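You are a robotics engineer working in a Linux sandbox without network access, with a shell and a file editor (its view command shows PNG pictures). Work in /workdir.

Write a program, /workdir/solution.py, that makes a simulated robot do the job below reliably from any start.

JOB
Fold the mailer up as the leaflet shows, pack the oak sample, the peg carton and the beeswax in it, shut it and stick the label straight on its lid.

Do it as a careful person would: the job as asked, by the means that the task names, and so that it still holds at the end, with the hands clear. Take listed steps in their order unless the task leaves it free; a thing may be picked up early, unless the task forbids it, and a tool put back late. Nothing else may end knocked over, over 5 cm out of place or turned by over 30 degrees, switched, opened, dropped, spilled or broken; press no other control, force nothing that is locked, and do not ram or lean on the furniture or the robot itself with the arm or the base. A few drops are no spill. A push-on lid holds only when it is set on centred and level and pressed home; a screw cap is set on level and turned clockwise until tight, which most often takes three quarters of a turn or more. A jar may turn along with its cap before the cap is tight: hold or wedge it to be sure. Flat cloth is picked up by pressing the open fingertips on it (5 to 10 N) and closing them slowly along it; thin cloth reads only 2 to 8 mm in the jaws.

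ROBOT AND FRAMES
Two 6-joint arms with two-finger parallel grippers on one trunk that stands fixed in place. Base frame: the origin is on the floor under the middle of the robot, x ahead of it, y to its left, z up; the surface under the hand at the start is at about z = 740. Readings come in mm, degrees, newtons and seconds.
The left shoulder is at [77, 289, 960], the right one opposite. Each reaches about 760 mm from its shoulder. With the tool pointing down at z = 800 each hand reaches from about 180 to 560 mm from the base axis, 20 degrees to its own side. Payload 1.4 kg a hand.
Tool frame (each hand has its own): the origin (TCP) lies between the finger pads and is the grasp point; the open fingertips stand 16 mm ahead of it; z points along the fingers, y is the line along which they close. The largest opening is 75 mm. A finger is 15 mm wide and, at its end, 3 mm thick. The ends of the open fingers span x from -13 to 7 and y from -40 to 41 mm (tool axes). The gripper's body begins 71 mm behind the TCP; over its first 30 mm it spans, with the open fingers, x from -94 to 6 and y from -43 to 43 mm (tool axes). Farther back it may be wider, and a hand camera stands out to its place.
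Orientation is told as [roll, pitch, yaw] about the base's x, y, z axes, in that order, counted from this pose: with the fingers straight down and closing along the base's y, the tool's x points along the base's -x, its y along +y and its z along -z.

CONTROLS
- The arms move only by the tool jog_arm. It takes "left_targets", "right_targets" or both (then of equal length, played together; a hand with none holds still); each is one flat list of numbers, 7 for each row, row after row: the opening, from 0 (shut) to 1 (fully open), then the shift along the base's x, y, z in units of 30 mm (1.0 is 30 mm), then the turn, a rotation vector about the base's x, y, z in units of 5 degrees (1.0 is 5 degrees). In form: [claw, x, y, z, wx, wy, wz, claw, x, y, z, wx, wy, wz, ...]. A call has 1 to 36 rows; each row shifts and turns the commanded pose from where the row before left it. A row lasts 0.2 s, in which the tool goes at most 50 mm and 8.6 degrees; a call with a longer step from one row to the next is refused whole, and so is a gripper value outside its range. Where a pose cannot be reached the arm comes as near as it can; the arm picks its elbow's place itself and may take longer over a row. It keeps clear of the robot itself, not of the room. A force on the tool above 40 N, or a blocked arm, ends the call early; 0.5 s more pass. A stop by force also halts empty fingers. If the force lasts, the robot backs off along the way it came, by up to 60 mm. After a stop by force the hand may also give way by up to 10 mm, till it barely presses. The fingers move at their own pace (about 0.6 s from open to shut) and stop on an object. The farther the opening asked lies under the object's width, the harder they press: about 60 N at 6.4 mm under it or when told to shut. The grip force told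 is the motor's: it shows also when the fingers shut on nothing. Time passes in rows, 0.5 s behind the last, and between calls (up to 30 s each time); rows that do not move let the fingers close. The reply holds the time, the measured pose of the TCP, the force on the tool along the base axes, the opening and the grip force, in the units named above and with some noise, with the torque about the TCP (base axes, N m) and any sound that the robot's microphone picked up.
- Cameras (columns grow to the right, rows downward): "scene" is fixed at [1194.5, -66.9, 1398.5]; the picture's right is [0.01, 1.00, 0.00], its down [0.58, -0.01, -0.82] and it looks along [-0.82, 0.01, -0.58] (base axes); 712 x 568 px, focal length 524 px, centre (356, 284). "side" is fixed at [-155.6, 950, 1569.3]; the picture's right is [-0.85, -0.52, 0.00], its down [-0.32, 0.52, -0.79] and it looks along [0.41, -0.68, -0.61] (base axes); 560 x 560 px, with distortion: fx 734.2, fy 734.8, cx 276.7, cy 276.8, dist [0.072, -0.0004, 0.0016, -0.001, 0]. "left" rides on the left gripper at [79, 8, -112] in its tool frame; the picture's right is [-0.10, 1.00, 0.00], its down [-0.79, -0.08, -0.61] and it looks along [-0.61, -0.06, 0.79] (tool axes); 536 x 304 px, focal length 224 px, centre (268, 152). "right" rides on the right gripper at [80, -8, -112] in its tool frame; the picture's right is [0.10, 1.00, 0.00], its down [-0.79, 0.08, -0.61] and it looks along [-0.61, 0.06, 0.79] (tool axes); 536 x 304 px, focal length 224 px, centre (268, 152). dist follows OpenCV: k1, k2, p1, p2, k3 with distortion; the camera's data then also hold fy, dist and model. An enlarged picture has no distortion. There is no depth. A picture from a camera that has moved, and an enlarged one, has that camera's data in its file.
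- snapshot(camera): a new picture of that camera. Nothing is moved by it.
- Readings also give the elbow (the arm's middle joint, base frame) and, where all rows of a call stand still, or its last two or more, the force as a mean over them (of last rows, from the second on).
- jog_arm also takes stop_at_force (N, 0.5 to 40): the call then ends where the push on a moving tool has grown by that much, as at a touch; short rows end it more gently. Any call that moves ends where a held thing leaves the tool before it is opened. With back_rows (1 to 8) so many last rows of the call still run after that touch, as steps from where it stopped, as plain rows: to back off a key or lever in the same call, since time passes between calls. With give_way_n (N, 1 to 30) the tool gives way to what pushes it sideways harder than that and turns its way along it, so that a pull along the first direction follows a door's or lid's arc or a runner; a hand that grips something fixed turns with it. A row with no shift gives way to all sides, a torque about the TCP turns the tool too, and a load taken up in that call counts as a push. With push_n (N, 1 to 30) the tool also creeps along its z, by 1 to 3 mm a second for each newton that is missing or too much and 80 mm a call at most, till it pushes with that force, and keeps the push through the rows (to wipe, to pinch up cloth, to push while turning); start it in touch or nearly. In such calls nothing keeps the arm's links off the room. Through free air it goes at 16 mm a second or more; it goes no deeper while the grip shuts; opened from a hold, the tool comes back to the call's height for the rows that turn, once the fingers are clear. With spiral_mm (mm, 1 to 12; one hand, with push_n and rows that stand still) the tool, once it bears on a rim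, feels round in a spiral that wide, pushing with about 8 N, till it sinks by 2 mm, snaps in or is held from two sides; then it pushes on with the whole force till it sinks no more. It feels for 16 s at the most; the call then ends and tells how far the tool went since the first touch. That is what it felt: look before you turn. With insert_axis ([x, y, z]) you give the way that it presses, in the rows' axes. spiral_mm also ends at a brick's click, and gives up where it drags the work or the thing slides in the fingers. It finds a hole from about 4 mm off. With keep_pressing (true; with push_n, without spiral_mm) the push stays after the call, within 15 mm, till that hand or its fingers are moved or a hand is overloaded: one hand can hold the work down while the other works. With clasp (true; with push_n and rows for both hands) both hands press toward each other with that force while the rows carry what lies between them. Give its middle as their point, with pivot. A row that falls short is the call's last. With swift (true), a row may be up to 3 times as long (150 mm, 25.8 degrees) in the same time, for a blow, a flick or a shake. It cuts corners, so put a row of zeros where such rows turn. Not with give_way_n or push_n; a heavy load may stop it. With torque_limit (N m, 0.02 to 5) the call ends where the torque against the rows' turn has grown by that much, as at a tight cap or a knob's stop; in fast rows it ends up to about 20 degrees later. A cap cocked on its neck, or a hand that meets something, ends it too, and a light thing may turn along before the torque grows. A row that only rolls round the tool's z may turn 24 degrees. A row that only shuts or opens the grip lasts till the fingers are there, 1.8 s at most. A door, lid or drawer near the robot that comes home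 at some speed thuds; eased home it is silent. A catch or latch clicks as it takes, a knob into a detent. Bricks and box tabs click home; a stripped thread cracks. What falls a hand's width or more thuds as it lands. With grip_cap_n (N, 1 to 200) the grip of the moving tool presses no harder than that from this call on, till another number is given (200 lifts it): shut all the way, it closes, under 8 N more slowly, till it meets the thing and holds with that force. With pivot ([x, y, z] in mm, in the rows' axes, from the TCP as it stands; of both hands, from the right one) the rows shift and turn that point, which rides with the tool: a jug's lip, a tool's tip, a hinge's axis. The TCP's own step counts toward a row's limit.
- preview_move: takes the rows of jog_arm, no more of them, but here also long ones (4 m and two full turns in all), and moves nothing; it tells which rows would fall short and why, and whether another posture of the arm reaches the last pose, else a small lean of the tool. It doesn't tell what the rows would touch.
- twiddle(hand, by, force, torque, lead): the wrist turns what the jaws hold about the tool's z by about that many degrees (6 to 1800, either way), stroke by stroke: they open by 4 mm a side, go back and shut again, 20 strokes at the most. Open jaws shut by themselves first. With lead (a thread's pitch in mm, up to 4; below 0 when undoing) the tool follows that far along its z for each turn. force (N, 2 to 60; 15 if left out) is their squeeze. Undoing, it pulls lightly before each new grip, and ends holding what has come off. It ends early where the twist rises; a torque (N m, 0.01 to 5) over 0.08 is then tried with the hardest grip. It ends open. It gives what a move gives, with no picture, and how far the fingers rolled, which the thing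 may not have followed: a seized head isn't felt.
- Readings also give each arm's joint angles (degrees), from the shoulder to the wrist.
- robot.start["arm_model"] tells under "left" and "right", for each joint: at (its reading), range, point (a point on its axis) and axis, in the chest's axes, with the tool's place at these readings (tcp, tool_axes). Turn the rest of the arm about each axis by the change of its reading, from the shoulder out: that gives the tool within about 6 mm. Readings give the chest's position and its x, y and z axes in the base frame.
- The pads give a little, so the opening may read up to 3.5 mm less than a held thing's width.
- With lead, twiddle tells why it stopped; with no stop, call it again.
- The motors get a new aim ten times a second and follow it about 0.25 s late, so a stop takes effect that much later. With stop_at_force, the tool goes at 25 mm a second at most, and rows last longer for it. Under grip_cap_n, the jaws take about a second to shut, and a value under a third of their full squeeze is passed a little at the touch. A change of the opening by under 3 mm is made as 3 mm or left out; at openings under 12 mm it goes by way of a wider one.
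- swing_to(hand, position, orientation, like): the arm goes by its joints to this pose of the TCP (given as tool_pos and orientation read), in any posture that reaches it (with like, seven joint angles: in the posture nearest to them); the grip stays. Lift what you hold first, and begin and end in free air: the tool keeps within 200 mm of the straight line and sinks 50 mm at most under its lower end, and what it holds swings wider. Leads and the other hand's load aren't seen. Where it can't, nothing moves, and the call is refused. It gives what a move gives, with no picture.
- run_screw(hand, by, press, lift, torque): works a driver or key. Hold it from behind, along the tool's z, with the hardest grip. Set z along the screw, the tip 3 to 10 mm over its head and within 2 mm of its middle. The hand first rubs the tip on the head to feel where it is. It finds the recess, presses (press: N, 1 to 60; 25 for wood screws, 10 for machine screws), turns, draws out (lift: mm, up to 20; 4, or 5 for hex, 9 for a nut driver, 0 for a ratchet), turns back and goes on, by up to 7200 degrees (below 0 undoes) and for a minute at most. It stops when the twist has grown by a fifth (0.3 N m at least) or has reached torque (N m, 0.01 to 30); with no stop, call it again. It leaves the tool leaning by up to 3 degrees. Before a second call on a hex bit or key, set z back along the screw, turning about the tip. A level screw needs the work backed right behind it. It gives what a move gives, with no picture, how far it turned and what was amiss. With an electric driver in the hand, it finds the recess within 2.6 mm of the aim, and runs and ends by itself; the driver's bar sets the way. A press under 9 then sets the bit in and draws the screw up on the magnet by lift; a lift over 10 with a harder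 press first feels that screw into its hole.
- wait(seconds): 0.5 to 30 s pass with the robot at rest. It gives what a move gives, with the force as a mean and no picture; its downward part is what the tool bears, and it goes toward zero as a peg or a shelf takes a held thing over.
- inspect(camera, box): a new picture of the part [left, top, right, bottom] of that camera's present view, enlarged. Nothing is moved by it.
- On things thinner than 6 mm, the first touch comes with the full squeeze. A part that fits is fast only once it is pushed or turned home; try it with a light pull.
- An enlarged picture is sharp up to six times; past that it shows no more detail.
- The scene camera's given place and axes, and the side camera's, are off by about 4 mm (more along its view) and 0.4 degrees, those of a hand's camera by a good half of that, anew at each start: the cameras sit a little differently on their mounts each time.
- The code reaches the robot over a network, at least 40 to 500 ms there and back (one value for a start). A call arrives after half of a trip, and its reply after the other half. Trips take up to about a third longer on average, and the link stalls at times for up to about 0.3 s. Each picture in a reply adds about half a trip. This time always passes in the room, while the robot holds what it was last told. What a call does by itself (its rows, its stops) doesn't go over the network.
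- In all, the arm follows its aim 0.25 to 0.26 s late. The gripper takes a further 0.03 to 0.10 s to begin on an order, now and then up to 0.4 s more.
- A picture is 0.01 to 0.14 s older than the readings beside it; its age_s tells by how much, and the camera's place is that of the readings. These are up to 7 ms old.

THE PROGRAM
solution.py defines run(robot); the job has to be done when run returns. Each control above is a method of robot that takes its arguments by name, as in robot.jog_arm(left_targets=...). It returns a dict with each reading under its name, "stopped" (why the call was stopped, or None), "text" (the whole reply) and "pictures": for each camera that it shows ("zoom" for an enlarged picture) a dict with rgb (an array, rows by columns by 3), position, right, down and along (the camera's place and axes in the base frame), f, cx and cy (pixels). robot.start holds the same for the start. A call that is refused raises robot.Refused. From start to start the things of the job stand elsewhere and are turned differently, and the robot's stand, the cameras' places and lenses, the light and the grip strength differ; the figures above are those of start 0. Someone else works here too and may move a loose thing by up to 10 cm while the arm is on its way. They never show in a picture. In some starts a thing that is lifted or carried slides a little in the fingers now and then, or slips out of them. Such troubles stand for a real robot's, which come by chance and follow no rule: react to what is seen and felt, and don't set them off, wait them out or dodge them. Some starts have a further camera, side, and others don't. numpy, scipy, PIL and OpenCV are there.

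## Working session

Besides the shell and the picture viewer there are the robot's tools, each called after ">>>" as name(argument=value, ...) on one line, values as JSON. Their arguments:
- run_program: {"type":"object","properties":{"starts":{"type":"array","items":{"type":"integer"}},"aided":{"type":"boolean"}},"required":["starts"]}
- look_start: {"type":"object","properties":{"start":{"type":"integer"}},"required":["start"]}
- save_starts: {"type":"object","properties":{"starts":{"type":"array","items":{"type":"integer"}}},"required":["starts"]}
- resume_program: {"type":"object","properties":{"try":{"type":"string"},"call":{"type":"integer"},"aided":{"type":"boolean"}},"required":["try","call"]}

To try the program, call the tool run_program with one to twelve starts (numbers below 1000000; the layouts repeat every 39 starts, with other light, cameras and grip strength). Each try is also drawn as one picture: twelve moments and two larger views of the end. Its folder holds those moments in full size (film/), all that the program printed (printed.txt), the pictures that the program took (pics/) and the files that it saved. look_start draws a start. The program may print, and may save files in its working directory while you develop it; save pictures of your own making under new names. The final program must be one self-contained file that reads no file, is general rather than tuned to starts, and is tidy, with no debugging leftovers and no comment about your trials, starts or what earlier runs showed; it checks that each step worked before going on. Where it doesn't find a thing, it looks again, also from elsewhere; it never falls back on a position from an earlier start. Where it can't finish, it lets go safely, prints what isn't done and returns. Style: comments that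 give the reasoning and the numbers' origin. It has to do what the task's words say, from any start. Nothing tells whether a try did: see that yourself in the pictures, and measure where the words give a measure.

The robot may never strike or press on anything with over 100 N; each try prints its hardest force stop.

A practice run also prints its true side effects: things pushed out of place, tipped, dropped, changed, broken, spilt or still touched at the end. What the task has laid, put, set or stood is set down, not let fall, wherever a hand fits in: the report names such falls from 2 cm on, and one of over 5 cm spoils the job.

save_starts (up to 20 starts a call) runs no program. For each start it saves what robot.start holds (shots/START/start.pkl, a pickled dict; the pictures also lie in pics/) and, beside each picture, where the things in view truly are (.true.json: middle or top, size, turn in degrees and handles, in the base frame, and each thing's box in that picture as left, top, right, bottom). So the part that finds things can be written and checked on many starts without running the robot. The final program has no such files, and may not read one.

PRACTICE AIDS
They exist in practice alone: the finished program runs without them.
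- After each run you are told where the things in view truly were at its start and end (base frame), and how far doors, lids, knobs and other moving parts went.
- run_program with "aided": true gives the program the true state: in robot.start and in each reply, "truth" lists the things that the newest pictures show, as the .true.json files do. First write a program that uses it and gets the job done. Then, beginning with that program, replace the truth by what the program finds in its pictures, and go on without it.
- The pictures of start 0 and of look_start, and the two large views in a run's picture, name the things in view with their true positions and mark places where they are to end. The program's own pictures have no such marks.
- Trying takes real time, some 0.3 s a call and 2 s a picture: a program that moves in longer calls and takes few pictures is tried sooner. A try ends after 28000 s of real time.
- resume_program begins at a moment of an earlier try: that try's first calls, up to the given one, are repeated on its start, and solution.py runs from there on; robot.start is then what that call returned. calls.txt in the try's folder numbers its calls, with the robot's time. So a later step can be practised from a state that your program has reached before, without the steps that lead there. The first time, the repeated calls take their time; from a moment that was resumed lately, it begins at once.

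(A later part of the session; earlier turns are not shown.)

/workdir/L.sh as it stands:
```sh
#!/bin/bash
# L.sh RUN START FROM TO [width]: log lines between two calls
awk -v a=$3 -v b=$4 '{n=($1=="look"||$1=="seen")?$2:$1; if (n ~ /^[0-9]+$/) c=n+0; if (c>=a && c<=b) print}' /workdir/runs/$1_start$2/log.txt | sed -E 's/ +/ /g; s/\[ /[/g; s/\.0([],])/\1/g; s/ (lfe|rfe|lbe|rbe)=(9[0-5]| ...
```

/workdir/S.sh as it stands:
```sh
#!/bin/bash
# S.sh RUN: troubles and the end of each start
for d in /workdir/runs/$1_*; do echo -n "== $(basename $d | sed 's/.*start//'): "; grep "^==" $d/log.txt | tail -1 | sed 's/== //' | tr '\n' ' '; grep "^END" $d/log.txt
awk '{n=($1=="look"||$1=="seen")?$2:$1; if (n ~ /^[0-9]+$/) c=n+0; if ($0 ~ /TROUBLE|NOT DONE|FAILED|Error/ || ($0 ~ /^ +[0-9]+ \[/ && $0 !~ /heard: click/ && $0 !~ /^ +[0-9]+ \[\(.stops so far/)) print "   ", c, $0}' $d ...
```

```bash
cd /workdir; ./S.sh 081 150 8 | cut -c1-170; grep -n "^==" runs/081_start176/log.txt | tail -4; ./L.sh 081 176 575 665 200
```

```text
== 173: stick the label done at call 703 t=1389 END 703 1389.4 cpu 45 wall 1860 MB 345
 388 388 ['stopped in row 5 (right hand): the force on the tool passed its limit at 53 N (the readings are from after the stop); the commanded pose is
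 424 424 ['stopped in row 6 (left hand): the held thing left the tool; the commanded pose is now the measured one', ('stops so far', '1, the hardest a
 424 TROUBLE pack the oak sample stopped in row 6 (left hand): the held thing left the tool; the commanded pose is now the measured one
 482 482 ['stopped in row 6 (left hand): the held thing left the tool; the commanded pose is now the measured one', ('stops so far', '1, the hardest a
 482 TROUBLE pack the peg carton stopped in row 6 (left hand): the held thing left the tool; the commanded pose is now the measured one
== 174: stick the label done at call 672 t=1192 END 672 1191.7 cpu 44 wall 1652 MB 455
== 175: stick the label done at call 681 t=1042 END 681 1042.0 cpu 43 wall 1507 MB 354
== 176: crease the tuck flap done at call 596 t=962 END 662 1081.7 cpu 122 wall 1567 MB 359
 601 TROUBLE shut the lid the mailer does not look as it should
 617 TROUBLE shut the lid the mailer does not look as it should
 633 TROUBLE shut the lid the mailer does not look as it should
 649 TROUBLE shut the lid the mailer does not look as it should
 661 FAILED shut the lid could not shut the lid
== 183: stick the label done at call 724 t=1477 END 724 1477.1 cpu 204 wall 2249 MB 408
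== 273: crease the front wall done at call 357 t=533 END 546 813.2 cpu 217 wall 1448 MB 468
 37 37 ['stopped in row 9 (left hand): the held thing left the tool; the commanded pose is now the measured one', ('stopped in row 9 (left hand)', 'th
 37 TROUBLE make room stopped in row 9 (left hand): the held thing left the tool; the commanded pose is now the measured one
 231 231 ['stopped in row 3 (right hand): the force on the tool passed its limit at 40 N (the readings are from after the stop); the commanded pose is
 391 391 ["right hand out of reach, approached as far as the arm can: row 10 (row 10: the arm would meet the robot's body; short by 5.0 mm and 2.0 deg
 428 TROUBLE raise the walls and roll the right side the back wall has slipped
 462 462 ["right hand out of reach, approached as far as the arm can: row 12 (row 12: the arm would meet the robot's body; short by 5.0 mm and 2.0 deg
 476 TROUBLE raise the walls and roll the right side the back wall has slipped
 499 499 ["right hand out of reach, approached as far as the arm can: row 11 (row 11: the arm would meet the robot's body; short by 3.0 mm and 1.0 deg
== 276: stick the label done at call 745 t=1225 END 745 1225.3 cpu 207 wall 1970 MB 523
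 565 565 ["left hand out of reach, approached as far as the arm can: row 3 (row 3: the arm would meet the robot's body; short by 3.0 mm and 0.0 degree
== 315: crease the left flap done at call 303 t=579 END 342 648.1 cpu 186 wall 1079 MB 476
 70 70 ["left hand out of reach, approached as far as the arm can: row 1 (row 1: the arm would meet the robot's body; short by 8.0 mm and 3.0 degrees)
 253 TROUBLE crease the right flap the card is not in the jaws
 305 305 ['stopped in row 17 (right hand): the force on the tool passed its limit at 43 N (the readings are from after the stop); the commanded pose i
 305 TROUBLE crease the front wall stopped in row 17 (right hand): the force on the tool passed its limit at 43 N (the readings are from after the sto
 317 317 ['stopped in row 2 (right hand): the force on the tool passed its limit at 44 N (the readings are from after the stop); the commanded pose is
 318 318 ['stopped in row 2 (right hand): the force on the tool passed its limit at 49 N (the readings are from after the stop); the commanded pose is
 318 TROUBLE crease the front wall stopped in row 2 (right hand): the force on the tool passed its limit at 49 N (the readings are from after the stop
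 326 326 ['stopped in row 16 (right hand): the force on the tool passed its limit at 40 N (the readings are from after the stop); the commanded pose i
195:== raise the lid done at call 528 t=851
204:== fold the right wing done at call 550 t=888
215:== fold the left wing done at call 581 t=940
222:== crease the tuck flap done at call 596 t=962
575 t=934 flat: l [-51 59 131] err[-6 -1 -7] w6.8 g29 F[-2 -2 0] M=386,-16,742,-85,0 llw=172 rwt=94 row=90 riw=86 rlw=95 lwt=93
576 t=936 let: l [-97 45 139] err[0 2 1] w50.1 g0 F[3 7 -2] M=386,-16,741,-85,0 rwt=94 llw=94 row=90 riw=86 rlw=95 lwt=93 fw=90 li=-3
 look 580 260/575 [385.2 -20.3 -85.1] fr=90 ba=89 ro=90 rt=90 ri=90 rw=98 lo=90 lt=90 li=90 lw=93 | M=386,-16,741,-85,0 rwt=94 row=90 riw=86 rlw=95 fw=90 li=-3 bw=90 llw=94
== fold the left wing done at call 581 t=940
586 t=948 pinched: l [-38 56 225] err[0 -10 -2] w2.1 g54 F[-2 -1 1] M=388,-16,741,-86,0 rwt=94 tf=11 row=90 riw=86 rlw=95 fw=90 llw=94
587 t=950 creased: l [-38 70 216] err[0 -9 2] w2.1 g55 F[1 1 3] r [87 -24 68] err[0 -6 -5] w0.0 g41 F[4 1 19] M=388,-16,742,-86,0 rwt=94 tf=44 row=90 riw=86 rlw=95 llw=94 li=-13 fw=90
588 t=952 creased: l [-37 94 189] err[1 -1 4] w2.1 g55 F[-5 -1 4] r [87 -24 68] err[0 -6 -5] w0.0 g40 F[5 1 20] M=388,-16,742,-86,0 rwt=94 tf=88 row=90 riw=86 llw=94 li=-31 rlw=95 fw=90
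589 t=953 creased: l [-36 109 160] err[2 0 7] w2.1 g55 F[-4 1 6] r [87 -24 68] err[0 -6 -5] w0.0 g40 F[4 0 20] M=388,-16,741,-86,0 rwt=94 tf=120 llw=94 row=90 riw=86 li=-42 fw=90 rlw=95
590 t=955 back: l [-38 63 210] err[0 -1 1] w2.1 g55 F[-2 0 0] M=388,-16,742,-86,0 rwt=94 tf=63 row=90 riw=86 rlw=95 llw=94 li=-12 fw=90
 look 595 277/615 [386.4 -20.1 -86.1] fr=90 ba=89 li=-9 tu=62 ro=90 rt=90 ri=90 rw=98 lo=90 lt=90 li=90 lw=93 | M=388,-16,741,-86,0 rwt=94 row=90 riw=86 rlw=95 fw=90 bw=89 li=-10 tf=62
== crease the tuck flap done at call 596 t=962
 look 601 0/391 [386.4 -20.1 -86.1] fr=90 ba=89 li=-9 tu=62 ro=90 rt=90 ri=90 rw=98 lo=90 lt=90 li=90 lw=93 | M=334,-170,741,-10,0 rwt=93 rlw=95 riw=87 row=90 fw=90 li=-10 bw=89 tf=52
 look 601 37/391 [358.4 -60.6 -79.5] fr=90 ba=89 li=-9 tu=62 ro=90 rt=90 ri=90 rw=98 lo=90 lt=90 li=90 lw=93 | M=334,-170,741,-10,0 rwt=93 rlw=95 riw=87 row=90 fw=90 li=-10 bw=89 tf=52
 look 601 52/412 [331.2 -93.6 -55.7] fr=90 ba=89 li=-9 tu=62 ro=90 rt=90 ri=90 rw=98 lo=90 lt=90 li=90 lw=93 | M=334,-170,741,-10,0 rwt=93 rlw=95 riw=87 row=90 fw=90 li=-10 bw=89 tf=52
 look 601 31/508 [333.7 -143.3 -115.3] fr=90 ba=89 li=-9 tu=62 ro=90 rt=90 ri=90 rw=98 lo=90 lt=90 li=90 lw=93 | M=334,-170,741,-10,0 rwt=93 rlw=95 riw=87 row=90 fw=90 li=-10 bw=89 tf=52
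 look 601 39/372 [329.4 -164.1 -38.8] fr=90 ba=89 li=-9 tu=62 ro=90 rt=90 ri=90 rw=98 lo=90 lt=90 li=90 lw=94 | M=334,-170,741,-10,0 rwt=93 rlw=95 riw=87 row=90 fw=90 li=-10 bw=89 tf=52
TROUBLE shut the lid the mailer does not look as it should
 look 605 33/383 [381.4 -30.6 -93.3] fr=90 ba=89 li=-9 tu=62 ro=90 rt=90 ri=90 rw=98 lo=90 lt=90 li=90 lw=93 | M=334,-170,741,-10,0 rwt=93 rlw=95 riw=87 row=90 fw=90 li=-10 bw=89 tf=52
 look 605 39/390 [358.1 -61.1 -79.4] fr=90 ba=89 li=-9 tu=62 ro=90 rt=90 ri=90 rw=98 lo=90 lt=90 li=90 lw=93 | M=334,-170,741,-10,0 rwt=93 rlw=95 riw=87 row=90 fw=90 li=-10 bw=89 tf=52
 look 605 55/412 [330.7 -95. -55.3] fr=90 ba=89 li=-9 tu=62 ro=90 rt=90 ri=90 rw=98 lo=90 lt=90 li=90 lw=93 | M=334,-170,741,-10,0 rwt=93 rlw=95 riw=87 row=90 fw=90 li=-10 bw=89 tf=52
 look 605 29/458 [328.5 -141.4 -119.8] fr=90 ba=89 li=-9 tu=62 ro=90 rt=90 ri=90 rw=98 lo=90 lt=90 li=90 lw=93 | M=334,-170,741,-10,0 rwt=93 rlw=95 riw=87 row=90 fw=90 li=-10 bw=89 tf=52
 look 605 46/382 [328.7 -161.4 -38.2] fr=90 ba=89 li=-9 tu=62 ro=90 rt=90 ri=90 rw=98 lo=90 lt=90 li=90 lw=93 | M=334,-170,741,-10,0 rwt=93 rlw=95 riw=87 row=90 fw=90 li=-10 bw=89 tf=52
 look 609 31/1260 [378.7 -23.5 -90.9] fr=90 ba=89 li=-9 tu=62 ro=90 rt=90 ri=90 rw=98 lo=90 lt=90 li=90 lw=93 | M=334,-170,741,-10,0 rwt=93 riw=87 rlw=95 row=90 fw=90 li=-10 bw=89 tf=52 lwt=93
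 look 609 20/1255 [360.4 -44. -102.3] fr=90 ba=89 li=-9 tu=62 ro=90 rt=90 ri=90 rw=98 lo=90 lt=90 li=90 lw=93 | M=334,-170,741,-10,0 rwt=93 riw=87 rlw=95 row=90 fw=90 li=-10 bw=89 tf=52 lwt=93
 look 609 33/1312 [340.6 -79.2 -116.6] fr=90 ba=89 li=-9 tu=62 ro=90 rt=90 ri=90 rw=98 lo=90 lt=90 li=90 lw=93 | M=334,-170,741,-10,0 rwt=93 riw=87 rlw=95 row=90 fw=90 li=-10 bw=89 tf=52 lwt=93
 look 609 43/1067 [318.8 -146.5 -42.4] fr=90 ba=89 li=-9 tu=62 ro=90 rt=90 ri=90 rw=98 lo=90 lt=90 li=90 lw=93 | M=334,-170,741,-10,0 rwt=93 riw=87 rlw=95 row=90 fw=90 li=-10 bw=89 tf=52 lwt=93
 look 609 53/997 [324.3 -177.7 -44.8] fr=90 ba=89 li=-9 tu=62 ro=90 rt=90 ri=90 rw=98 lo=90 lt=90 li=90 lw=93 | M=334,-170,741,-10,0 rwt=93 riw=87 rlw=95 row=90 fw=90 li=-10 bw=89 tf=52 lwt=93
 look 613 4/882 [386.2 -19. -86.3] fr=90 ba=89 li=41 tu=42 ro=90 rt=90 ri=90 rw=98 lo=90 lt=90 li=90 lw=93 | M=334,-170,741,-10,0 rlw=95 tf=52 rwt=93 li=-10 row=90 fw=90 llw=93 bw=89 lwt=93
 look 613 30/941 [368.4 -45.9 -94.9] fr=90 ba=89 li=20 tu=57 ro=90 rt=90 ri=90 rw=98 lo=90 lt=90 li=90 lw=93 | M=334,-170,741,-10,0 rlw=95 tf=52 rwt=93 li=-10 row=90 fw=90 llw=93 bw=89 lwt=93
 look 613 75/1194 [326.3 -77.8 -107.4] fr=90 ba=89 tu=49 ro=90 rt=90 ri=90 rw=98 lo=90 lt=90 li=90 lw=94 | M=334,-170,741,-10,0 rlw=95 tf=52 rwt=93 li=-10 row=90 fw=90 llw=93 bw=89 lwt=93
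 look 613 104/1120 [326. -146.8 -126. ] fr=90 ba=89 li=-3 tu=44 ro=90 rt=90 ri=90 rw=98 lo=90 lt=90 li=90 lw=94 | M=334,-170,741,-10,0 rlw=95 tf=52 rwt=93 li=-10 row=90 fw=90 llw=93 bw=89 lwt=93
 look 613 125/1094 [329.2 -155.6 -121.3] fr=90 ba=89 li=-3 tu=46 ro=90 rt=90 ri=90 rw=98 lo=90 lt=90 li=90 lw=94 | M=334,-170,741,-10,0 rlw=95 tf=52 rwt=93 li=-10 row=90 fw=90 llw=93 bw=89 lwt=93
 look 617 1/392 [386.5 -20.2 -86. ] fr=90 ba=89 li=-9 tu=62 ro=90 rt=90 ri=90 rw=98 lo=90 lt=90 li=90 lw=93 | M=334,-170,741,-10,0 rwt=93 rlw=95 riw=87 row=90 fw=90 li=-10 bw=89 tf=52 lwt=93
 look 617 21/352 [366.7 -46.8 -97.9] fr=90 ba=89 li=-9 tu=62 ro=90 rt=90 ri=90 rw=98 lo=90 lt=90 li=90 lw=93 | M=334,-170,741,-10,0 rwt=93 rlw=95 riw=87 row=90 fw=90 li=-10 bw=89 tf=52 lwt=93
 look 617 53/411 [331.5 -89.9 -56.1] fr=90 ba=89 li=-9 tu=62 ro=90 rt=90 ri=90 rw=98 lo=90 lt=90 li=90 lw=93 | M=334,-170,741,-10,0 rwt=93 rlw=95 riw=87 row=90 fw=90 li=-10 bw=89 tf=52 lwt=93
 look 617 30/466 [330.5 -139.7 -118.4] fr=90 ba=89 li=-9 tu=62 ro=90 rt=90 ri=90 rw=98 lo=90 lt=90 li=90 lw=93 | M=334,-170,741,-10,0 rwt=93 rlw=95 riw=87 row=90 fw=90 li=-10 bw=89 tf=52 lwt=93
 look 617 37/369 [329.5 -163.1 -39.3] fr=90 ba=89 li=-9 tu=62 ro=90 rt=90 ri=90 rw=98 lo=90 lt=90 li=90 lw=93 | M=334,-170,741,-10,0 rwt=93 rlw=95 riw=87 row=90 fw=90 li=-10 bw=89 tf=52 lwt=93
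TROUBLE shut the lid the mailer does not look as it should
 look 621 34/382 [379.4 -31.6 -92. ] fr=90 ba=89 li=-9 tu=62 ro=90 rt=90 ri=90 rw=98 lo=90 lt=90 li=90 lw=93 | M=334,-170,741,-10,0 rwt=93 rlw=95 riw=87 row=90 fw=90 li=-10 bw=89 tf=52 lwt=93
 look 621 15/360 [368.3 -49.3 -98.3] fr=90 ba=89 li=-9 tu=62 ro=90 rt=90 ri=90 rw=98 lo=90 lt=90 li=90 lw=93 | M=334,-170,741,-10,0 rwt=93 rlw=95 riw=87 row=90 fw=90 li=-10 bw=89 tf=52 lwt=93
 look 621 53/415 [332. -89.3 -56.9] fr=90 ba=89 li=-9 tu=62 ro=90 rt=90 ri=90 rw=98 lo=90 lt=90 li=90 lw=93 | M=334,-170,741,-10,0 rwt=93 rlw=95 riw=87 row=90 fw=90 li=-10 bw=89 tf=52 lwt=93
 look 621 37/484 [331.9 -143.4 -117.8] fr=90 ba=89 li=-9 tu=62 ro=90 rt=90 ri=90 rw=98 lo=90 lt=90 li=90 lw=93 | M=334,-170,741,-10,0 rwt=93 rlw=95 riw=87 row=90 fw=90 li=-10 bw=89 tf=52 lwt=93
 look 621 45/380 [329.3 -161.9 -38.3] fr=90 ba=89 li=-9 tu=62 ro=90 rt=90 ri=90 rw=98 lo=90 lt=90 li=90 lw=93 | M=334,-170,741,-10,0 rwt=93 rlw=95 riw=87 row=90 fw=90 li=-10 bw=89 tf=52 lwt=93
 look 625 31/1207 [379.3 -29.9 -91.9] fr=90 ba=89 li=-9 tu=62 ro=90 rt=90 ri=90 rw=98 lo=90 lt=90 li=90 lw=93 | M=334,-170,741,-10,0 rwt=93 rlw=95 riw=87 row=90 fw=90 li=-10 bw=89 tf=52 lwt=93
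 look 625 25/1234 [359.8 -43.8 -104.5] fr=90 ba=89 li=-9 tu=62 ro=90 rt=90 ri=90 rw=98 lo=90 lt=90 li=90 lw=93 | M=334,-170,741,-10,0 rwt=93 rlw=95 riw=87 row=90 fw=90 li=-10 bw=89 tf=52 lwt=93
 look 625 23/1242 [324.7 -83.1 -111.3] fr=90 ba=89 li=-9 tu=62 ro=90 rt=90 ri=90 rw=98 lo=90 lt=90 li=90 lw=93 | M=334,-170,741,-10,0 rwt=93 rlw=95 riw=87 row=90 fw=90 li=-10 bw=89 tf=52 lwt=93
 look 625 42/1068 [319.3 -147.5 -41.8] fr=90 ba=89 li=-9 tu=62 ro=90 rt=90 ri=90 rw=98 lo=90 lt=90 li=90 lw=93 | M=334,-170,741,-10,0 rwt=93 rlw=95 riw=87 row=90 fw=90 li=-10 bw=89 tf=52 lwt=93
 look 625 58/984 [323.5 -177.7 -45.5] fr=90 ba=89 li=-9 tu=62 ro=90 rt=90 ri=90 rw=98 lo=90 lt=90 li=90 lw=93 | M=334,-170,741,-10,0 rwt=93 rlw=95 riw=87 row=90 fw=90 li=-10 bw=89 tf=52 lwt=93
 look 629 8/882 [385.9 -18.9 -86.3] fr=90 ba=89 li=44 tu=40 ro=90 rt=90 ri=90 rw=98 lo=90 lt=90 li=90 lw=93 | M=334,-170,741,-10,0 rlw=95 tf=52 rwt=93 li=-10 row=90 fw=90 llw=93 bw=89 lwt=93
 look 629 35/966 [367.7 -52.6 -95.1] fr=90 ba=89 li=19 tu=59 ro=90 rt=90 ri=90 rw=98 lo=90 lt=90 li=90 lw=93 | M=334,-170,741,-10,0 rlw=95 tf=52 rwt=93 li=-10 row=90 fw=90 llw=93 bw=89 lwt=93
 look 629 76/1237 [332.3 -113.6 -116.8] fr=90 ba=89 li=2 tu=51 ro=90 rt=90 ri=90 rw=98 lo=90 lt=90 li=90 lw=94 | M=334,-170,741,-10,0 rlw=95 tf=52 rwt=93 li=-10 row=90 fw=90 llw=93 bw=89 lwt=93
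 look 629 99/1103 [325. -145.9 -126. ] fr=90 ba=89 li=-4 tu=44 ro=90 rt=90 ri=90 rw=98 lo=90 lt=90 li=90 lw=94 | M=334,-170,741,-10,0 rlw=95 tf=52 rwt=93 li=-10 row=90 fw=90 llw=93 bw=89 lwt=93
 look 629 128/1137 [328.2 -153.1 -121.6] fr=90 ba=89 li=-4 tu=47 ro=90 rt=90 ri=90 rw=98 lo=90 lt=90 li=90 lw=94 | M=334,-170,741,-10,0 rlw=95 tf=52 rwt=93 li=-10 row=90 fw=90 llw=93 bw=89 lwt=93
 look 633 0/391 [386.4 -20.1 -86.1] fr=90 ba=89 li=-9 tu=62 ro=90 rt=90 ri=90 rw=98 lo=90 lt=90 li=90 lw=93 | M=334,-170,741,-10,0 rwt=93 rlw=95 riw=87 row=90 fw=90 li=-10 bw=89 tf=52 lwt=93
 look 633 28/347 [368.8 -40.4 -98.3] fr=90 ba=89 li=-9 tu=62 ro=90 rt=90 ri=90 rw=98 lo=90 lt=90 li=90 lw=93 | M=334,-170,741,-10,0 rwt=93 rlw=95 riw=87 row=90 fw=90 li=-10 bw=89 tf=52 lwt=93
 look 633 43/412 [329.6 -86. -55.5] fr=90 ba=89 li=-9 tu=62 ro=90 rt=90 ri=90 rw=98 lo=90 lt=90 li=90 lw=93 | M=334,-170,741,-10,0 rwt=93 rlw=95 riw=87 row=90 fw=90 li=-10 bw=89 tf=52 lwt=93
 look 633 35/478 [331.1 -141.2 -118.2] fr=90 ba=89 li=-9 tu=62 ro=90 rt=90 ri=90 rw=98 lo=90 lt=90 li=90 lw=93 | M=334,-170,741,-10,0 rwt=93 rlw=95 riw=87 row=90 fw=90 li=-10 bw=89 tf=52 lwt=93
 look 633 47/376 [329.6 -162. -39. ] fr=90 ba=89 li=-9 tu=62 ro=90 rt=90 ri=90 rw=98 lo=90 lt=90 li=90 lw=93 | M=334,-170,741,-10,0 rwt=93 rlw=95 riw=87 row=90 fw=90 li=-10 bw=89 tf=52 lwt=93
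TROUBLE shut the lid the mailer does not look as it should
 look 637 33/367 [380.7 -29.4 -92.9] fr=90 ba=89 li=-9 tu=62 ro=90 rt=90 ri=90 rw=98 lo=90 lt=90 li=90 lw=93 | M=334,-170,741,-10,0 rwt=93 rlw=95 riw=87 row=90 fw=90 li=-10 bw=89 tf=52 lwt=93
 look 637 22/349 [366.8 -44.4 -97.1] fr=90 ba=89 li=-9 tu=62 ro=90 rt=90 ri=90 rw=98 lo=90 lt=90 li=90 lw=93 | M=334,-170,741,-10,0 rwt=93 rlw=95 riw=87 row=90 fw=90 li=-10 bw=89 tf=52 lwt=93
 look 637 52/432 [331.7 -92.9 -56.6] fr=90 ba=89 li=-9 tu=62 ro=90 rt=90 ri=90 rw=98 lo=90 lt=90 li=90 lw=93 | M=334,-170,741,-10,0 rwt=93 rlw=95 riw=87 row=90 fw=90 li=-10 bw=89 tf=52 lwt=93
 look 637 30/515 [336.8 -144.7 -111.4] fr=90 ba=89 li=-9 tu=62 ro=90 rt=90 ri=90 rw=98 lo=90 lt=90 li=90 lw=93 | M=334,-170,741,-10,0 rwt=93 rlw=95 riw=87 row=90 fw=90 li=-10 bw=89 tf=52 lwt=93
 look 637 30/392 [317.2 -164.8 -42.8] fr=90 ba=89 li=-9 tu=62 ro=90 rt=90 ri=90 rw=98 lo=90 lt=90 li=90 lw=93 | M=334,-170,741,-10,0 rwt=93 rlw=95 riw=87 row=90 fw=90 li=-10 bw=89 tf=52 lwt=93
 look 641 30/1227 [378.9 -25.4 -91.5] fr=90 ba=89 li=-9 tu=62 ro=90 rt=90 ri=90 rw=98 lo=90 lt=90 li=90 lw=93 | M=334,-170,741,-10,0 rwt=93 rlw=95 riw=87 row=90 fw=90 li=-10 bw=89 tf=52 lwt=93
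 look 641 28/1252 [357.8 -47.2 -102.7] fr=90 ba=89 li=-9 tu=62 ro=90 rt=90 ri=90 rw=98 lo=90 lt=90 li=90 lw=93 | M=334,-170,741,-10,0 rwt=93 rlw=95 riw=87 row=90 fw=90 li=-10 bw=89 tf=52 lwt=93
 look 641 27/1291 [340.1 -78.8 -115.5] fr=90 ba=89 li=-9 tu=62 ro=90 rt=90 ri=90 rw=98 lo=90 lt=90 li=90 lw=93 | M=334,-170,741,-10,0 rwt=93 rlw=95 riw=87 row=90 fw=90 li=-10 bw=89 tf=52 lwt=93
 look 641 37/1088 [320.4 -145.1 -44.4] fr=90 ba=89 li=-9 tu=62 ro=90 rt=90 ri=90 rw=98 lo=90 lt=90 li=90 lw=93 | M=334,-170,741,-10,0 rwt=93 rlw=95 riw=87 row=90 fw=90 li=-10 bw=89 tf=52 lwt=93
 look 641 50/987 [324.4 -177.7 -44.8] fr=90 ba=89 li=-9 tu=62 ro=90 rt=90 ri=90 rw=98 lo=90 lt=90 li=90 lw=93 | M=334,-170,741,-10,0 rwt=93 rlw=95 riw=87 row=90 fw=90 li=-10 bw=89 tf=52 lwt=93
 look 645 3/888 [385.6 -19.8 -86.1] fr=90 ba=89 li=41 tu=40 ro=90 rt=90 ri=90 rw=98 lo=90 lt=90 li=90 lw=93 | M=334,-170,741,-10,0 rlw=95 tf=52 rwt=93 li=-10 row=90 fw=90 llw=93 bw=89 lwt=93
 look 645 55/999 [370.4 -43.9 -94.9] fr=90 ba=89 li=20 tu=50 ro=90 rt=90 ri=90 rw=98 lo=90 lt=90 li=90 lw=93 | M=334,-170,741,-10,0 rlw=95 tf=52 rwt=93 li=-10 row=90 fw=90 llw=93 bw=89 lwt=93
 look 645 63/1244 [336.4 -86.3 -115. ] fr=90 ba=89 li=7 tu=50 ro=90 rt=90 ri=90 rw=98 lo=90 lt=90 li=90 lw=93 | M=334,-170,741,-10,0 rlw=95 tf=52 rwt=93 li=-10 row=90 fw=90 llw=93 bw=89 lwt=93
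 look 645 105/1087 [325.6 -146.5 -126.9] fr=90 ba=89 li=-4 tu=45 ro=90 rt=90 ri=90 rw=98 lo=90 lt=90 li=90 lw=94 | M=334,-170,741,-10,0 rlw=95 tf=52 rwt=93 li=-10 row=90 fw=90 llw=93 bw=89 lwt=93
 look 645 133/1122 [328.7 -152.7 -121.5] fr=90 ba=89 li=-4 tu=46 ro=90 rt=90 ri=90 rw=98 lo=90 lt=90 li=90 lw=94 | M=334,-170,741,-10,0 rlw=95 tf=52 rwt=93 li=-10 row=90 fw=90 llw=93 bw=89 lwt=93
 look 649 0/386 [386.4 -20.1 -86.1] fr=90 ba=89 li=-9 tu=62 ro=90 rt=90 ri=90 rw=98 lo=90 lt=90 li=90 lw=93 | M=334,-170,741,-10,0 rwt=93 rlw=95 riw=87 row=90 fw=90 li=-10 bw=89 tf=52 lwt=93
 look 649 15/346 [367.4 -47.9 -97.1] fr=90 ba=89 li=-9 tu=62 ro=90 rt=90 ri=90 rw=98 lo=90 lt=90 li=90 lw=93 | M=334,-170,741,-10,0 rwt=93 rlw=95 riw=87 row=90 fw=90 li=-10 bw=89 tf=52 lwt=93
 look 649 55/420 [330. -94.6 -54.3] fr=90 ba=89 li=-9 tu=62 ro=90 rt=90 ri=90 rw=98 lo=90 lt=90 li=90 lw=93 | M=334,-170,741,-10,0 rwt=93 rlw=95 riw=87 row=90 fw=90 li=-10 bw=89 tf=52 lwt=93
 look 649 29/540 [335.1 -144.8 -113.5] fr=90 ba=89 li=-9 tu=62 ro=90 rt=90 ri=90 rw=98 lo=90 lt=90 li=90 lw=93 | M=334,-170,741,-10,0 rwt=93 rlw=95 riw=87 row=90 fw=90 li=-10 bw=89 tf=52 lwt=93
 look 649 18/346 [324.3 -179. -44.8] fr=90 ba=89 li=-9 tu=62 ro=90 rt=90 ri=90 rw=98 lo=90 lt=90 li=90 lw=93 | M=334,-170,741,-10,0 rwt=93 rlw=95 riw=87 row=90 fw=90 li=-10 bw=89 tf=52 lwt=93
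TROUBLE shut the lid the mailer does not look as it should
 look 653 29/380 [379.2 -30.6 -91.9] fr=90 ba=89 li=-9 tu=62 ro=90 rt=90 ri=90 rw=98 lo=90 lt=90 li=90 lw=93 | M=334,-170,741,-10,0 rwt=93 rlw=95 riw=87 row=90 fw=90 li=-10 bw=89 tf=52 lwt=93
 look 653 21/353 [367.1 -44.3 -97.1] fr=90 ba=89 li=-9 tu=62 ro=90 rt=90 ri=90 rw=98 lo=90 lt=90 li=90 lw=93 | M=334,-170,741,-10,0 rwt=93 rlw=95 riw=87 row=90 fw=90 li=-10 bw=89 tf=52 lwt=93
 look 653 53/425 [331. -93.1 -55.7] fr=90 ba=89 li=-9 tu=62 ro=90 rt=90 ri=90 rw=98 lo=90 lt=90 li=90 lw=93 | M=334,-170,741,-10,0 rwt=93 rlw=95 riw=87 row=90 fw=90 li=-10 bw=89 tf=52 lwt=93
 look 653 29/465 [328.7 -141.8 -119.3] fr=90 ba=89 li=-9 tu=62 ro=90 rt=90 ri=90 rw=98 lo=90 lt=90 li=90 lw=93 | M=334,-170,741,-10,0 rwt=93 rlw=95 riw=87 row=90 fw=90 li=-10 bw=89 tf=52 lwt=93
 look 653 48/372 [328.9 -161. -38.8] fr=90 ba=89 li=-9 tu=62 ro=90 rt=90 ri=90 rw=98 lo=90 lt=90 li=90 lw=93 | M=334,-170,741,-10,0 rwt=93 rlw=95 riw=87 row=90 fw=90 li=-10 bw=89 tf=52 lwt=93
 look 657 28/1237 [378. -25. -90.6] fr=90 ba=89 li=-9 tu=62 ro=90 rt=90 ri=90 rw=98 lo=90 lt=90 li=90 lw=93 | M=334,-170,741,-10,0 rwt=93 rlw=95 riw=87 row=90 fw=90 li=-10 bw=89 tf=52 lwt=93
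 look 657 23/1251 [358.3 -46. -102.8] fr=90 ba=89 li=-9 tu=62 ro=90 rt=90 ri=90 rw=98 lo=90 lt=90 li=90 lw=93 | M=334,-170,741,-10,0 rwt=93 rlw=95 riw=87 row=90 fw=90 li=-10 bw=89 tf=52 lwt=93
 look 657 48/1273 [345.3 -77.4 -111.6] fr=90 ba=89 li=-9 tu=62 ro=90 rt=90 ri=90 rw=98 lo=90 lt=90 li=90 lw=93 | M=334,-170,741,-10,0 rwt=93 rlw=95 riw=87 row=90 fw=90 li=-10 bw=89 tf=52 lwt=93
 look 657 44/1083 [319.8 -145.1 -43.7] fr=90 ba=89 li=-9 tu=62 ro=90 rt=90 ri=90 rw=98 lo=90 lt=90 li=90 lw=93 | M=334,-170,741,-10,0 rwt=93 rlw=95 riw=87 row=90 fw=90 li=-10 bw=89 tf=52 lwt=93
 look 657 59/977 [323.8 -177.6 -44.8] fr=90 ba=89 li=-9 tu=62 ro=90 rt=90 ri=90 rw=98 lo=90 lt=90 li=90 lw=94 | M=334,-170,741,-10,0 rwt=93 rlw=95 riw=87 row=90 fw=90 li=-10 bw=89 tf=52 lwt=93
 look 661 5/886 [386.9 -19.2 -86.2] fr=90 ba=89 li=37 tu=35 ro=90 rt=90 ri=90 rw=98 lo=90 lt=90 li=90 lw=93 | M=334,-170,741,-10,0 rlw=95 tf=52 rwt=93 li=-10 row=90 fw=90 llw=93 bw=89 lwt=93
 look 661 42/1001 [365.4 -52.6 -97.3] fr=90 ba=89 li=20 tu=59 ro=90 rt=90 ri=90 rw=98 lo=90 lt=90 li=90 lw=93 | M=334,-170,741,-10,0 rlw=95 tf=52 rwt=93 li=-10 row=90 fw=90 llw=93 bw=89 lwt=93
 look 661 77/1249 [325.8 -69.3 -106.3] fr=90 ba=89 li=-7 tu=55 ro=90 rt=90 ri=90 rw=98 lo=90 lt=90 li=90 lw=93 | M=334,-170,741,-10,0 rlw=95 tf=52 rwt=93 li=-10 row=90 fw=90 llw=93 bw=89 lwt=93
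 look 661 111/1100 [325.8 -147.2 -126. ] fr=90 ba=89 li=-4 tu=45 ro=90 rt=90 ri=90 rw=98 lo=90 lt=90 li=90 lw=94 | M=334,-170,741,-10,0 rlw=95 tf=52 rwt=93 li=-10 row=90 fw=90 llw=93 bw=89 lwt=93
 look 661 112/1080 [328.5 -154.9 -122.1] fr=90 ba=89 li=-3 tu=51 ro=90 rt=90 ri=90 rw=98 lo=90 lt=90 li=90 lw=94 | M=334,-170,741,-10,0 rlw=95 tf=52 rwt=93 li=-10 row=90 fw=90 llw=93 bw=89 lwt=93
FAILED shut the lid could not shut the lid
END 662 1081.7 cpu 122 wall 1567 MB 359
```

```bash
cd /workdir; cat src/k_shut.py
```

```text
# ---------------------------------------------------------------- shutting

# Where the lid's creases lie in the flat blank.
WING_CREASE, LID_CREASE, TUCK_CREASE = 81.7, 128.0, 243.0
# Fingertips on a side wall have to stand this far from the middle to let the lid's wing come down inside of them.
PAST_WING = 93
# From here a hand's camera shows the upright lid with its wing and flap.
BESIDE = aim((215, 0, 200), 0, (40, -14), OPEN)


def in_plane(frame, point, slant, width, at=(0, 0, 10)):
    """The jaws round a panel, coming from its right side and by `slant` degrees from its far end."""
    return aim(NOTHING, 0, (90 - slant, 0), width, at=at).moved(frame @ shift(*point) @ spin(X, -90))


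class Shutter(Folder):
    def steady(self, hand, at=87):
        """Presses the box on the table by the front end of a side wall, leaning out of the lid's way. At 87 mm from
        the middle the fingertips' lowest corner stands on the wall's top."""
        if self.holds(hand) and self.lag(hand)[2] > -15:
            return
        for holder in filter(self.holds, HANDS):
            self.let_go(holder)
        self.park(*HANDS)
        self.survey()
        for _ in range(3):
            self.hold_side(hand, aim((at, -18, 73), -127, (23, -25)), (-5, 0, -20))
            # From 96 mm on, they slip off its outer edge.
            if at + self.offsets[hand] + self.lag(hand)[0] < 95.7:
                break
            self.offsets[hand] -= 2

    def look_at_lid(self, hand, ranges):
        self.move(hand, BESIDE)
        self.survey(ranges, 3, (hand, "scene"))

    def raise_lid(self, hand):
        """Pulls the lid, which was bent outward, 18 degrees past upright; it springs back to about upright."""
        def pulling(angle, force):
            frame = self.panel(hand, "tuck", {"lid": angle})
            return aim(apply(frame, (10, 305, 0)), -105, (14, -39), 0, force * frame[:3, 2], (7, 0, -2))

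        self.steady(OTHER[hand])
        rest = self.angle("lid")
        near = pulling(rest, 0).moved(shift(y=10, z=6))
        self.move(hand, near.moved(shift(120)), near)
        self.press(hand, *[pulling(a, 1.2) for a in steps(rest, 18, 10)], speed=70, rest=1); self.show("raised", hand)
        self.press(hand, *[pulling(a, 0) for a in steps(18, -12)], pulling(-12, 0).moved(shift(120)), speed=120)
        self.world.expect("lid", 2, 5)
        self.look_at_lid(hand, {"lid": (-35, 30)})

    def fold_wing(self, hand):
        """A wing has to rest square to the lid to enter the box, so it is folded flat. The wrist can twist it by only
        105 degrees, which leaves it at 53; from there the jaws squeeze it against the lid."""
        name = hand + " wing"

        def pinching(angle, lid, width=0):
            frame = self.panel(hand, "right wing", {"lid": lid, "right wing": angle})
            return in_plane(frame, (WING_CREASE + 42, LID_CREASE + 68, CARD / 2), 42, width)

        self.steady(OTHER[hand])
        lid = self.angle("lid")
        around = pinching(self.angle(name), lid, 40)
        self.move(hand, around.drawn_back(60), around, within=2)
        self.press(hand, around.but(0), rest=5, grip_cap_n=200); self.show("pinched", hand)
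        self.check_pinch(hand)
        low = min(lid, 0)
        self.press(hand, *[pinching(a, low) for a in steps(0, 105, 10)], speed=80, rest=1); self.show("twisted", hand)
        self.press(hand, *[pinching(a, low) for a in steps(105, 53, 10)], speed=120)
        self.press(hand, pinching(53, low, 36), rest=2)
        self.move(hand, pinching(53, low, 36).drawn_back(55), pinching(15, low, 36).drawn_back(75))
        self.world.expect(name, 53, 5)
        self.look_at_lid(hand, {"lid": (-35, 30), name: (0, 80)})

        def squeezing(angle, force):
            # The front fingertip goes round the crease at 42 mm; the rear finger backs the lid.
            front, rear = CARD / 2 + 42 * sin(angle) - CARD / 2 * cos(angle), np.interp(angle, (90, 130), (-6, 0))
            frame = self.panel(hand, "lid", {"lid": np.interp(angle, (60, 90), (lid, min(lid, 0)))})
            middle = WING_CREASE + 42 * cos(angle) + 5, LID_CREASE + 68, CARD / 2 + (front + rear) / 2
            jaws = in_plane(frame, middle, 30, front - rear + (3 if angle < 175 else -4), (0, 0, 16))
            return jaws.but(force=(-force * sin(angle), 0, -force / 2))

        lid, rest = self.angle("lid"), self.angle(name)
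        near = squeezing(max(rest, 50), 0).moved(shift(12))
        self.move(hand, near.drawn_back(60), near, within=2)
        self.press(hand, *[squeezing(a, np.interp(a, (50, 110), (0.5, 3))) for a in steps(max(rest, 50), 120, 10)]); self.show("120", hand)
        self.press(hand, *[squeezing(a, 3) for a in steps(120, 170, 10)[1:]], speed=40); self.show("170", hand)
        self.press(hand, squeezing(180, 0).but(0), rest=4); self.show("flat", hand)
        self.press(hand, *[squeezing(a, 0) for a in steps(160, 75, 15)], speed=70); self.show("let", hand)
        self.move(hand, squeezing(75, 0).drawn_back(60))
        self.world.expect(name, 93, 5)
        self.look_at_lid(hand, {"lid": (-35, 30), name: (30, 110)})

    def crease_tuck(self, hand):
        """Bends the flap by 126 degrees, so that it rests at 64. The lid is bent outward meanwhile, since the wrist
        could not follow the flap that far on an upright lid."""
        def pinching(lid, tuck, width=0):
            frame = self.panel(hand, "tuck", {"lid": lid, "tuck": tuck})
            return in_plane(frame, (38, TUCK_CREASE + 44, CARD / 2), 68, width)

        self.steady(OTHER[hand])
        # Up there the wrist must lean toward the robot by 15 degrees; the closing jaws bend the flap by what it lacks.
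        lacking = max(15 - self.angle("lid") - self.angle("tuck"), 0)
        lid, first = self.angle("lid") - 0.38 * lacking, self.angle("tuck") + 1.38 * lacking
        around = pinching(lid, first, 44)
        self.move(hand, around.drawn_back(40).moved(shift(70)), around.drawn_back(40), around, within=2)
        self.press(hand, around.but(0), rest=5, grip_cap_n=200); self.show("pinched", hand)
        self.check_pinch(hand)
        # Without the other hand's hold the whole box would follow.
        for part in np.array_split(steps(first, 126, 8), 3):
            self.check_hold(OTHER[hand])
            self.press(hand, *[pinching(np.interp(a, (first, 126), (lid, -51)), a) for a in part], speed=70, rest=1); self.show("creased", hand, OTHER[hand])
        missed = np.linalg.norm(self.lag(hand))
        self.press(hand, *[pinching(np.interp(a, (68, 126), (-18, -51)), a) for a in steps(126, 68, 10)], speed=100); self.show("back", hand)
        self.require(self.arms[hand].width > 0.8, "the flap has slipped from the jaws")
        loose = pinching(-18, 68, 36)
        self.press(hand, loose, rest=2)
        self.move(hand, loose.drawn_back(45), loose.drawn_back(45).moved(shift(90)))
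        self.require(missed < 18, "the box has given way")
        self.world.expect("lid", -12, 5)
        self.world.expect("tuck", 64, 2)
        self.look_at_lid(hand, {"lid": (-40, 20)})

    def reopen(self, hand):
        """Pushes a lid that hangs half shut back up, with the fingers' sides on its flap's edge."""
        def pushing(lid):
            edge = apply(self.panel(hand, "tuck", {"lid": lid}), (20, 305, 0))
            return touch(edge - 22 * Z, Y, 0, (22, np.interp(lid, (-50, 50), (-35, -5))), 0, Y)

        self.steady(OTHER[hand], PAST_WING)
        path = [pushing(a) for a in steps(self.angle("lid"), -50, 10)]
        near = path[0].but(force=NOTHING).moved(shift(y=-16))
        self.move(hand, near.moved(shift(80, 0, 60)), near.moved(shift(z=50)), near, within=3)
        self.press(hand, *path, speed=70, rest=1); self.show("reopened", hand)
        free = pushing(5).but(force=NOTHING).moved(shift(y=-20))
        self.press(hand, *[pushing(a) for a in steps(-50, 5)], free, free.moved(shift(130)), speed=120)
        self.world.expect("lid", 0, 8)
        self.look_at_lid(hand, {"lid": (-30, 30), "tuck": (15, 80)})

    def shut(self, hand):
        """Draws the lid down by its flap, folds the flap under between both fingertips so that it enters the box, and
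        presses the lid home. There is no latch: the friction of the wings and the flap holds it."""
        # A lid whose flap has missed the box springs back to about 50 degrees.
        if 25 < self.angle("lid") < 62:
            self.reopen(hand)
            self.crease_tuck(hand)
        self.let_go(OTHER[hand])
        self.steady(OTHER[hand], PAST_WING)
        lid, rest = self.angle("lid"), self.angle("tuck")

        def force(lid, tuck):
            """What the front fingertip must put on the flap to turn both creases (some 150 and 190 N mm)."""
            across = np.clip(3.5 * (tuck - rest), 0, 190) / 38
            along = (150 - across * (115 * cos(tuck) + 38)) / (115 * sin(tuck))
            return self.panel(hand, "tuck", {"lid": lid, "tuck": tuck})[:3, :3] @ (0, along, across)

        def pushing(lid, tuck, lean, width):
            frame = self.panel(hand, "tuck", {"lid": lid, "tuck": tuck})
            return against("tuck", frame, (20, TUCK_CREASE + 38), 0, (22, -lean), width, 1).but(force=force(lid, tuck))

        def astride(lid, tuck):
            """The fingertips on both sides of the ridge: their distance sets the flap's angle."""
            frames = [self.panel(hand, name, {"lid": lid, "tuck": tuck}) for name in ("tuck", "lid")]
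            front, rear = apply(frames[0], (25, TUCK_CREASE + 38, 1)), apply(frames[1], (25, TUCK_CREASE - 30, -2))
            span = rear - front
            return aim((front + rear) / 2, 0, (22, -np.degrees(np.arctan2(span[2], span[1]))), np.linalg.norm(span),
                       force(lid, tuck), (7, 0, 16.3))

        def pressing(lid, lean, force, width=OPEN):
            frame = self.panel(hand, "lid", {"lid": lid})
            return aim(apply(frame, (25, TUCK_CREASE - 30, 1)), 0, (22, -lean), width, force * frame[:3, 2],
                       (7, -width / 2, 16.3))

        near = pushing(lid, rest - 14, 22, OPEN).but(force=NOTHING)
        self.move(hand, near.moved(shift(100, 0, 45)), near.moved(shift(z=35)), near, within=2)
        knots, lids = (min(rest + 5, 79), 80, 97), np.maximum(lid, (-90, 20, 42))
        path = [pushing(np.interp(a, knots, lids), a, *blend(a, knots, (22, 18, 12), (75, 75, 50)))
                for a in steps(knots[0], 97, 3)]
        lacking = self.insist(hand, self.placed(hand, path)); self.show("lid 42", hand)
        # The flap's end clears the front wall if it is folded by 108 degrees when the lid is at 57.
        for path in ([astride(max(np.interp(a, (100, 118), (43, 47)), lid), a) for a in steps(100, 118, 4)],
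                     [astride(a, 118) for a in steps(max(47, lid), 56, 4)],
                     [astride(a, 117) for a in steps(56, 66, 4)]):
            lacking = self.insist(hand, self.placed(hand, path), lacking); self.show("folded", hand)
        self.press(hand, pressing(66, 45, 3, 40), pressing(67, 25, 3, 60), pressing(68, 6, 3), speed=60, rest=1); self.show("opened", hand)
        self.press(hand, *[pressing(a, 6, np.interp(a, (66, 90), (3, 7))) for a in steps(70, 91, 6)], speed=40, rest=1); self.show("down", hand)
        self.press(hand, pressing(91, 6, 14), speed=40, rest=1); self.show("home", hand)
        self.press(hand, pressing(90, 6, 0), pressing(90, 6, 0).moved(shift(z=30)), speed=60, rest=1); self.show("off", hand)
        self.world.expect("lid", 88, 2)
        self.world.expect("tuck", 90, 2)
        self.look_at_lid(hand, {"lid": (40, 92)})
        self.let_go(OTHER[hand])

    def lid_steps(self):
        lid = {"lid": (-45, 40)}
        return [self.bend("raise the lid", partial(self.raise_lid, "right"), "lid", -14, lid),
                *(self.bend(f"fold the {hand} wing", partial(self.fold_wing, hand), f"{hand} wing", 80,
                            {**lid, f"{hand} wing": (0, 110)}) for hand in ("right", "left")),
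                # The cameras see the creased flap edge on, so this step checks itself, by the jaws and the hand's lag.
                Step("crease the tuck flap", partial(self.crease_tuck, "left"), None,
                     {**lid, ("tuck",): np.array([[0], [15], [35], [50], [64]])}),
                self.bend("shut the lid", partial(self.shut, "left"), "lid", 85, {"lid": (-30, 92), "tuck": (30, 125)})]
```

```bash
cd /workdir && ls && wc -l src/*.py && ls runs | tail -5
```

```text
F.sh
L.sh
P.sh
S.sh
__pycache__
bak
body.py
bx.sh
caps.py
capsfit.py
ckpt
dv.py
e.py
e62.py
e63.py
e64.py
e65.py
e66.py
e67.py
e68.py
e69.py
e70.py
e71.py
e72.py
e73.py
e74.py
e_tidy1.py
e_tidy2.py
e_tidy3.py
e_tidy4.py
e_tidy5.py
ed.py
fake.py
fake_old.py
final.py
lg.sh
lib0.py
mk.sh
mont.py
old
ov.py
pics
plan.py
rs.py
runs
sc.py
shots
sl.sh
solution.py
src
start0
t1.py
t10.py
t11.py
t12.py
t13.py
t14.py
t15.py
t16.py
t17.py
t18.py
t19.py
t2.py
t20.py
t21.py
t22.py
t23.py
t24.py
t25.py
t26.py
t27.py
t28.py
t29.py
t3.py
t30.py
t31.py
t32.py
t33.py
t34.py
t35.py
t36.py
t37.py
t38.py
t40.py
t41.py
t42.py
t43.py
t44.py
t45.py
t46.py
t47.py
t48.py
t49.py
t5.py
t50.py
t51.py
t52.py
t53.py
t54.py
t55.py
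t56.py
t57.py
t58.py
t59.py
t6.py
t60.py
t61.py
t62.py
t63.py
t64.py
t66.py
t67.py
t68.py
t69.py
t7.py
t70.py
t71.py
t72.py
t73.py
t74.py
t75.py
t76.py
t77.py
t78.py
t79.py
t8.py
t80.py
t81.py
t82.py
t83.py
t84.py
t85.py
t86.py
t87.py
t88.py
t89.py
t9.py
t90.py
t91.py
t92.py
t93.py
t94.py
tmp
tools.py
z_old.py
z_plain.py
z_prev.py
   237 src/a_geo.py
   222 src/b_see.py
   163 src/c_world.py
   278 src/d_move.py
   180 src/e_work.py
   163 src/f_find.py
   296 src/g_room.py
   150 src/h_carry.py
   143 src/i_push.py
   406 src/j_fold.py
   204 src/k_shut.py
   172 src/l_label.py
   112 src/m_plan.py
   213 src/n_job.py
    14 src/x_run.py
    98 src/y_dev.py
     2 src/z_exp.py
  3053 total
081_start176
081_start183
081_start273
081_start276
081_start315
```

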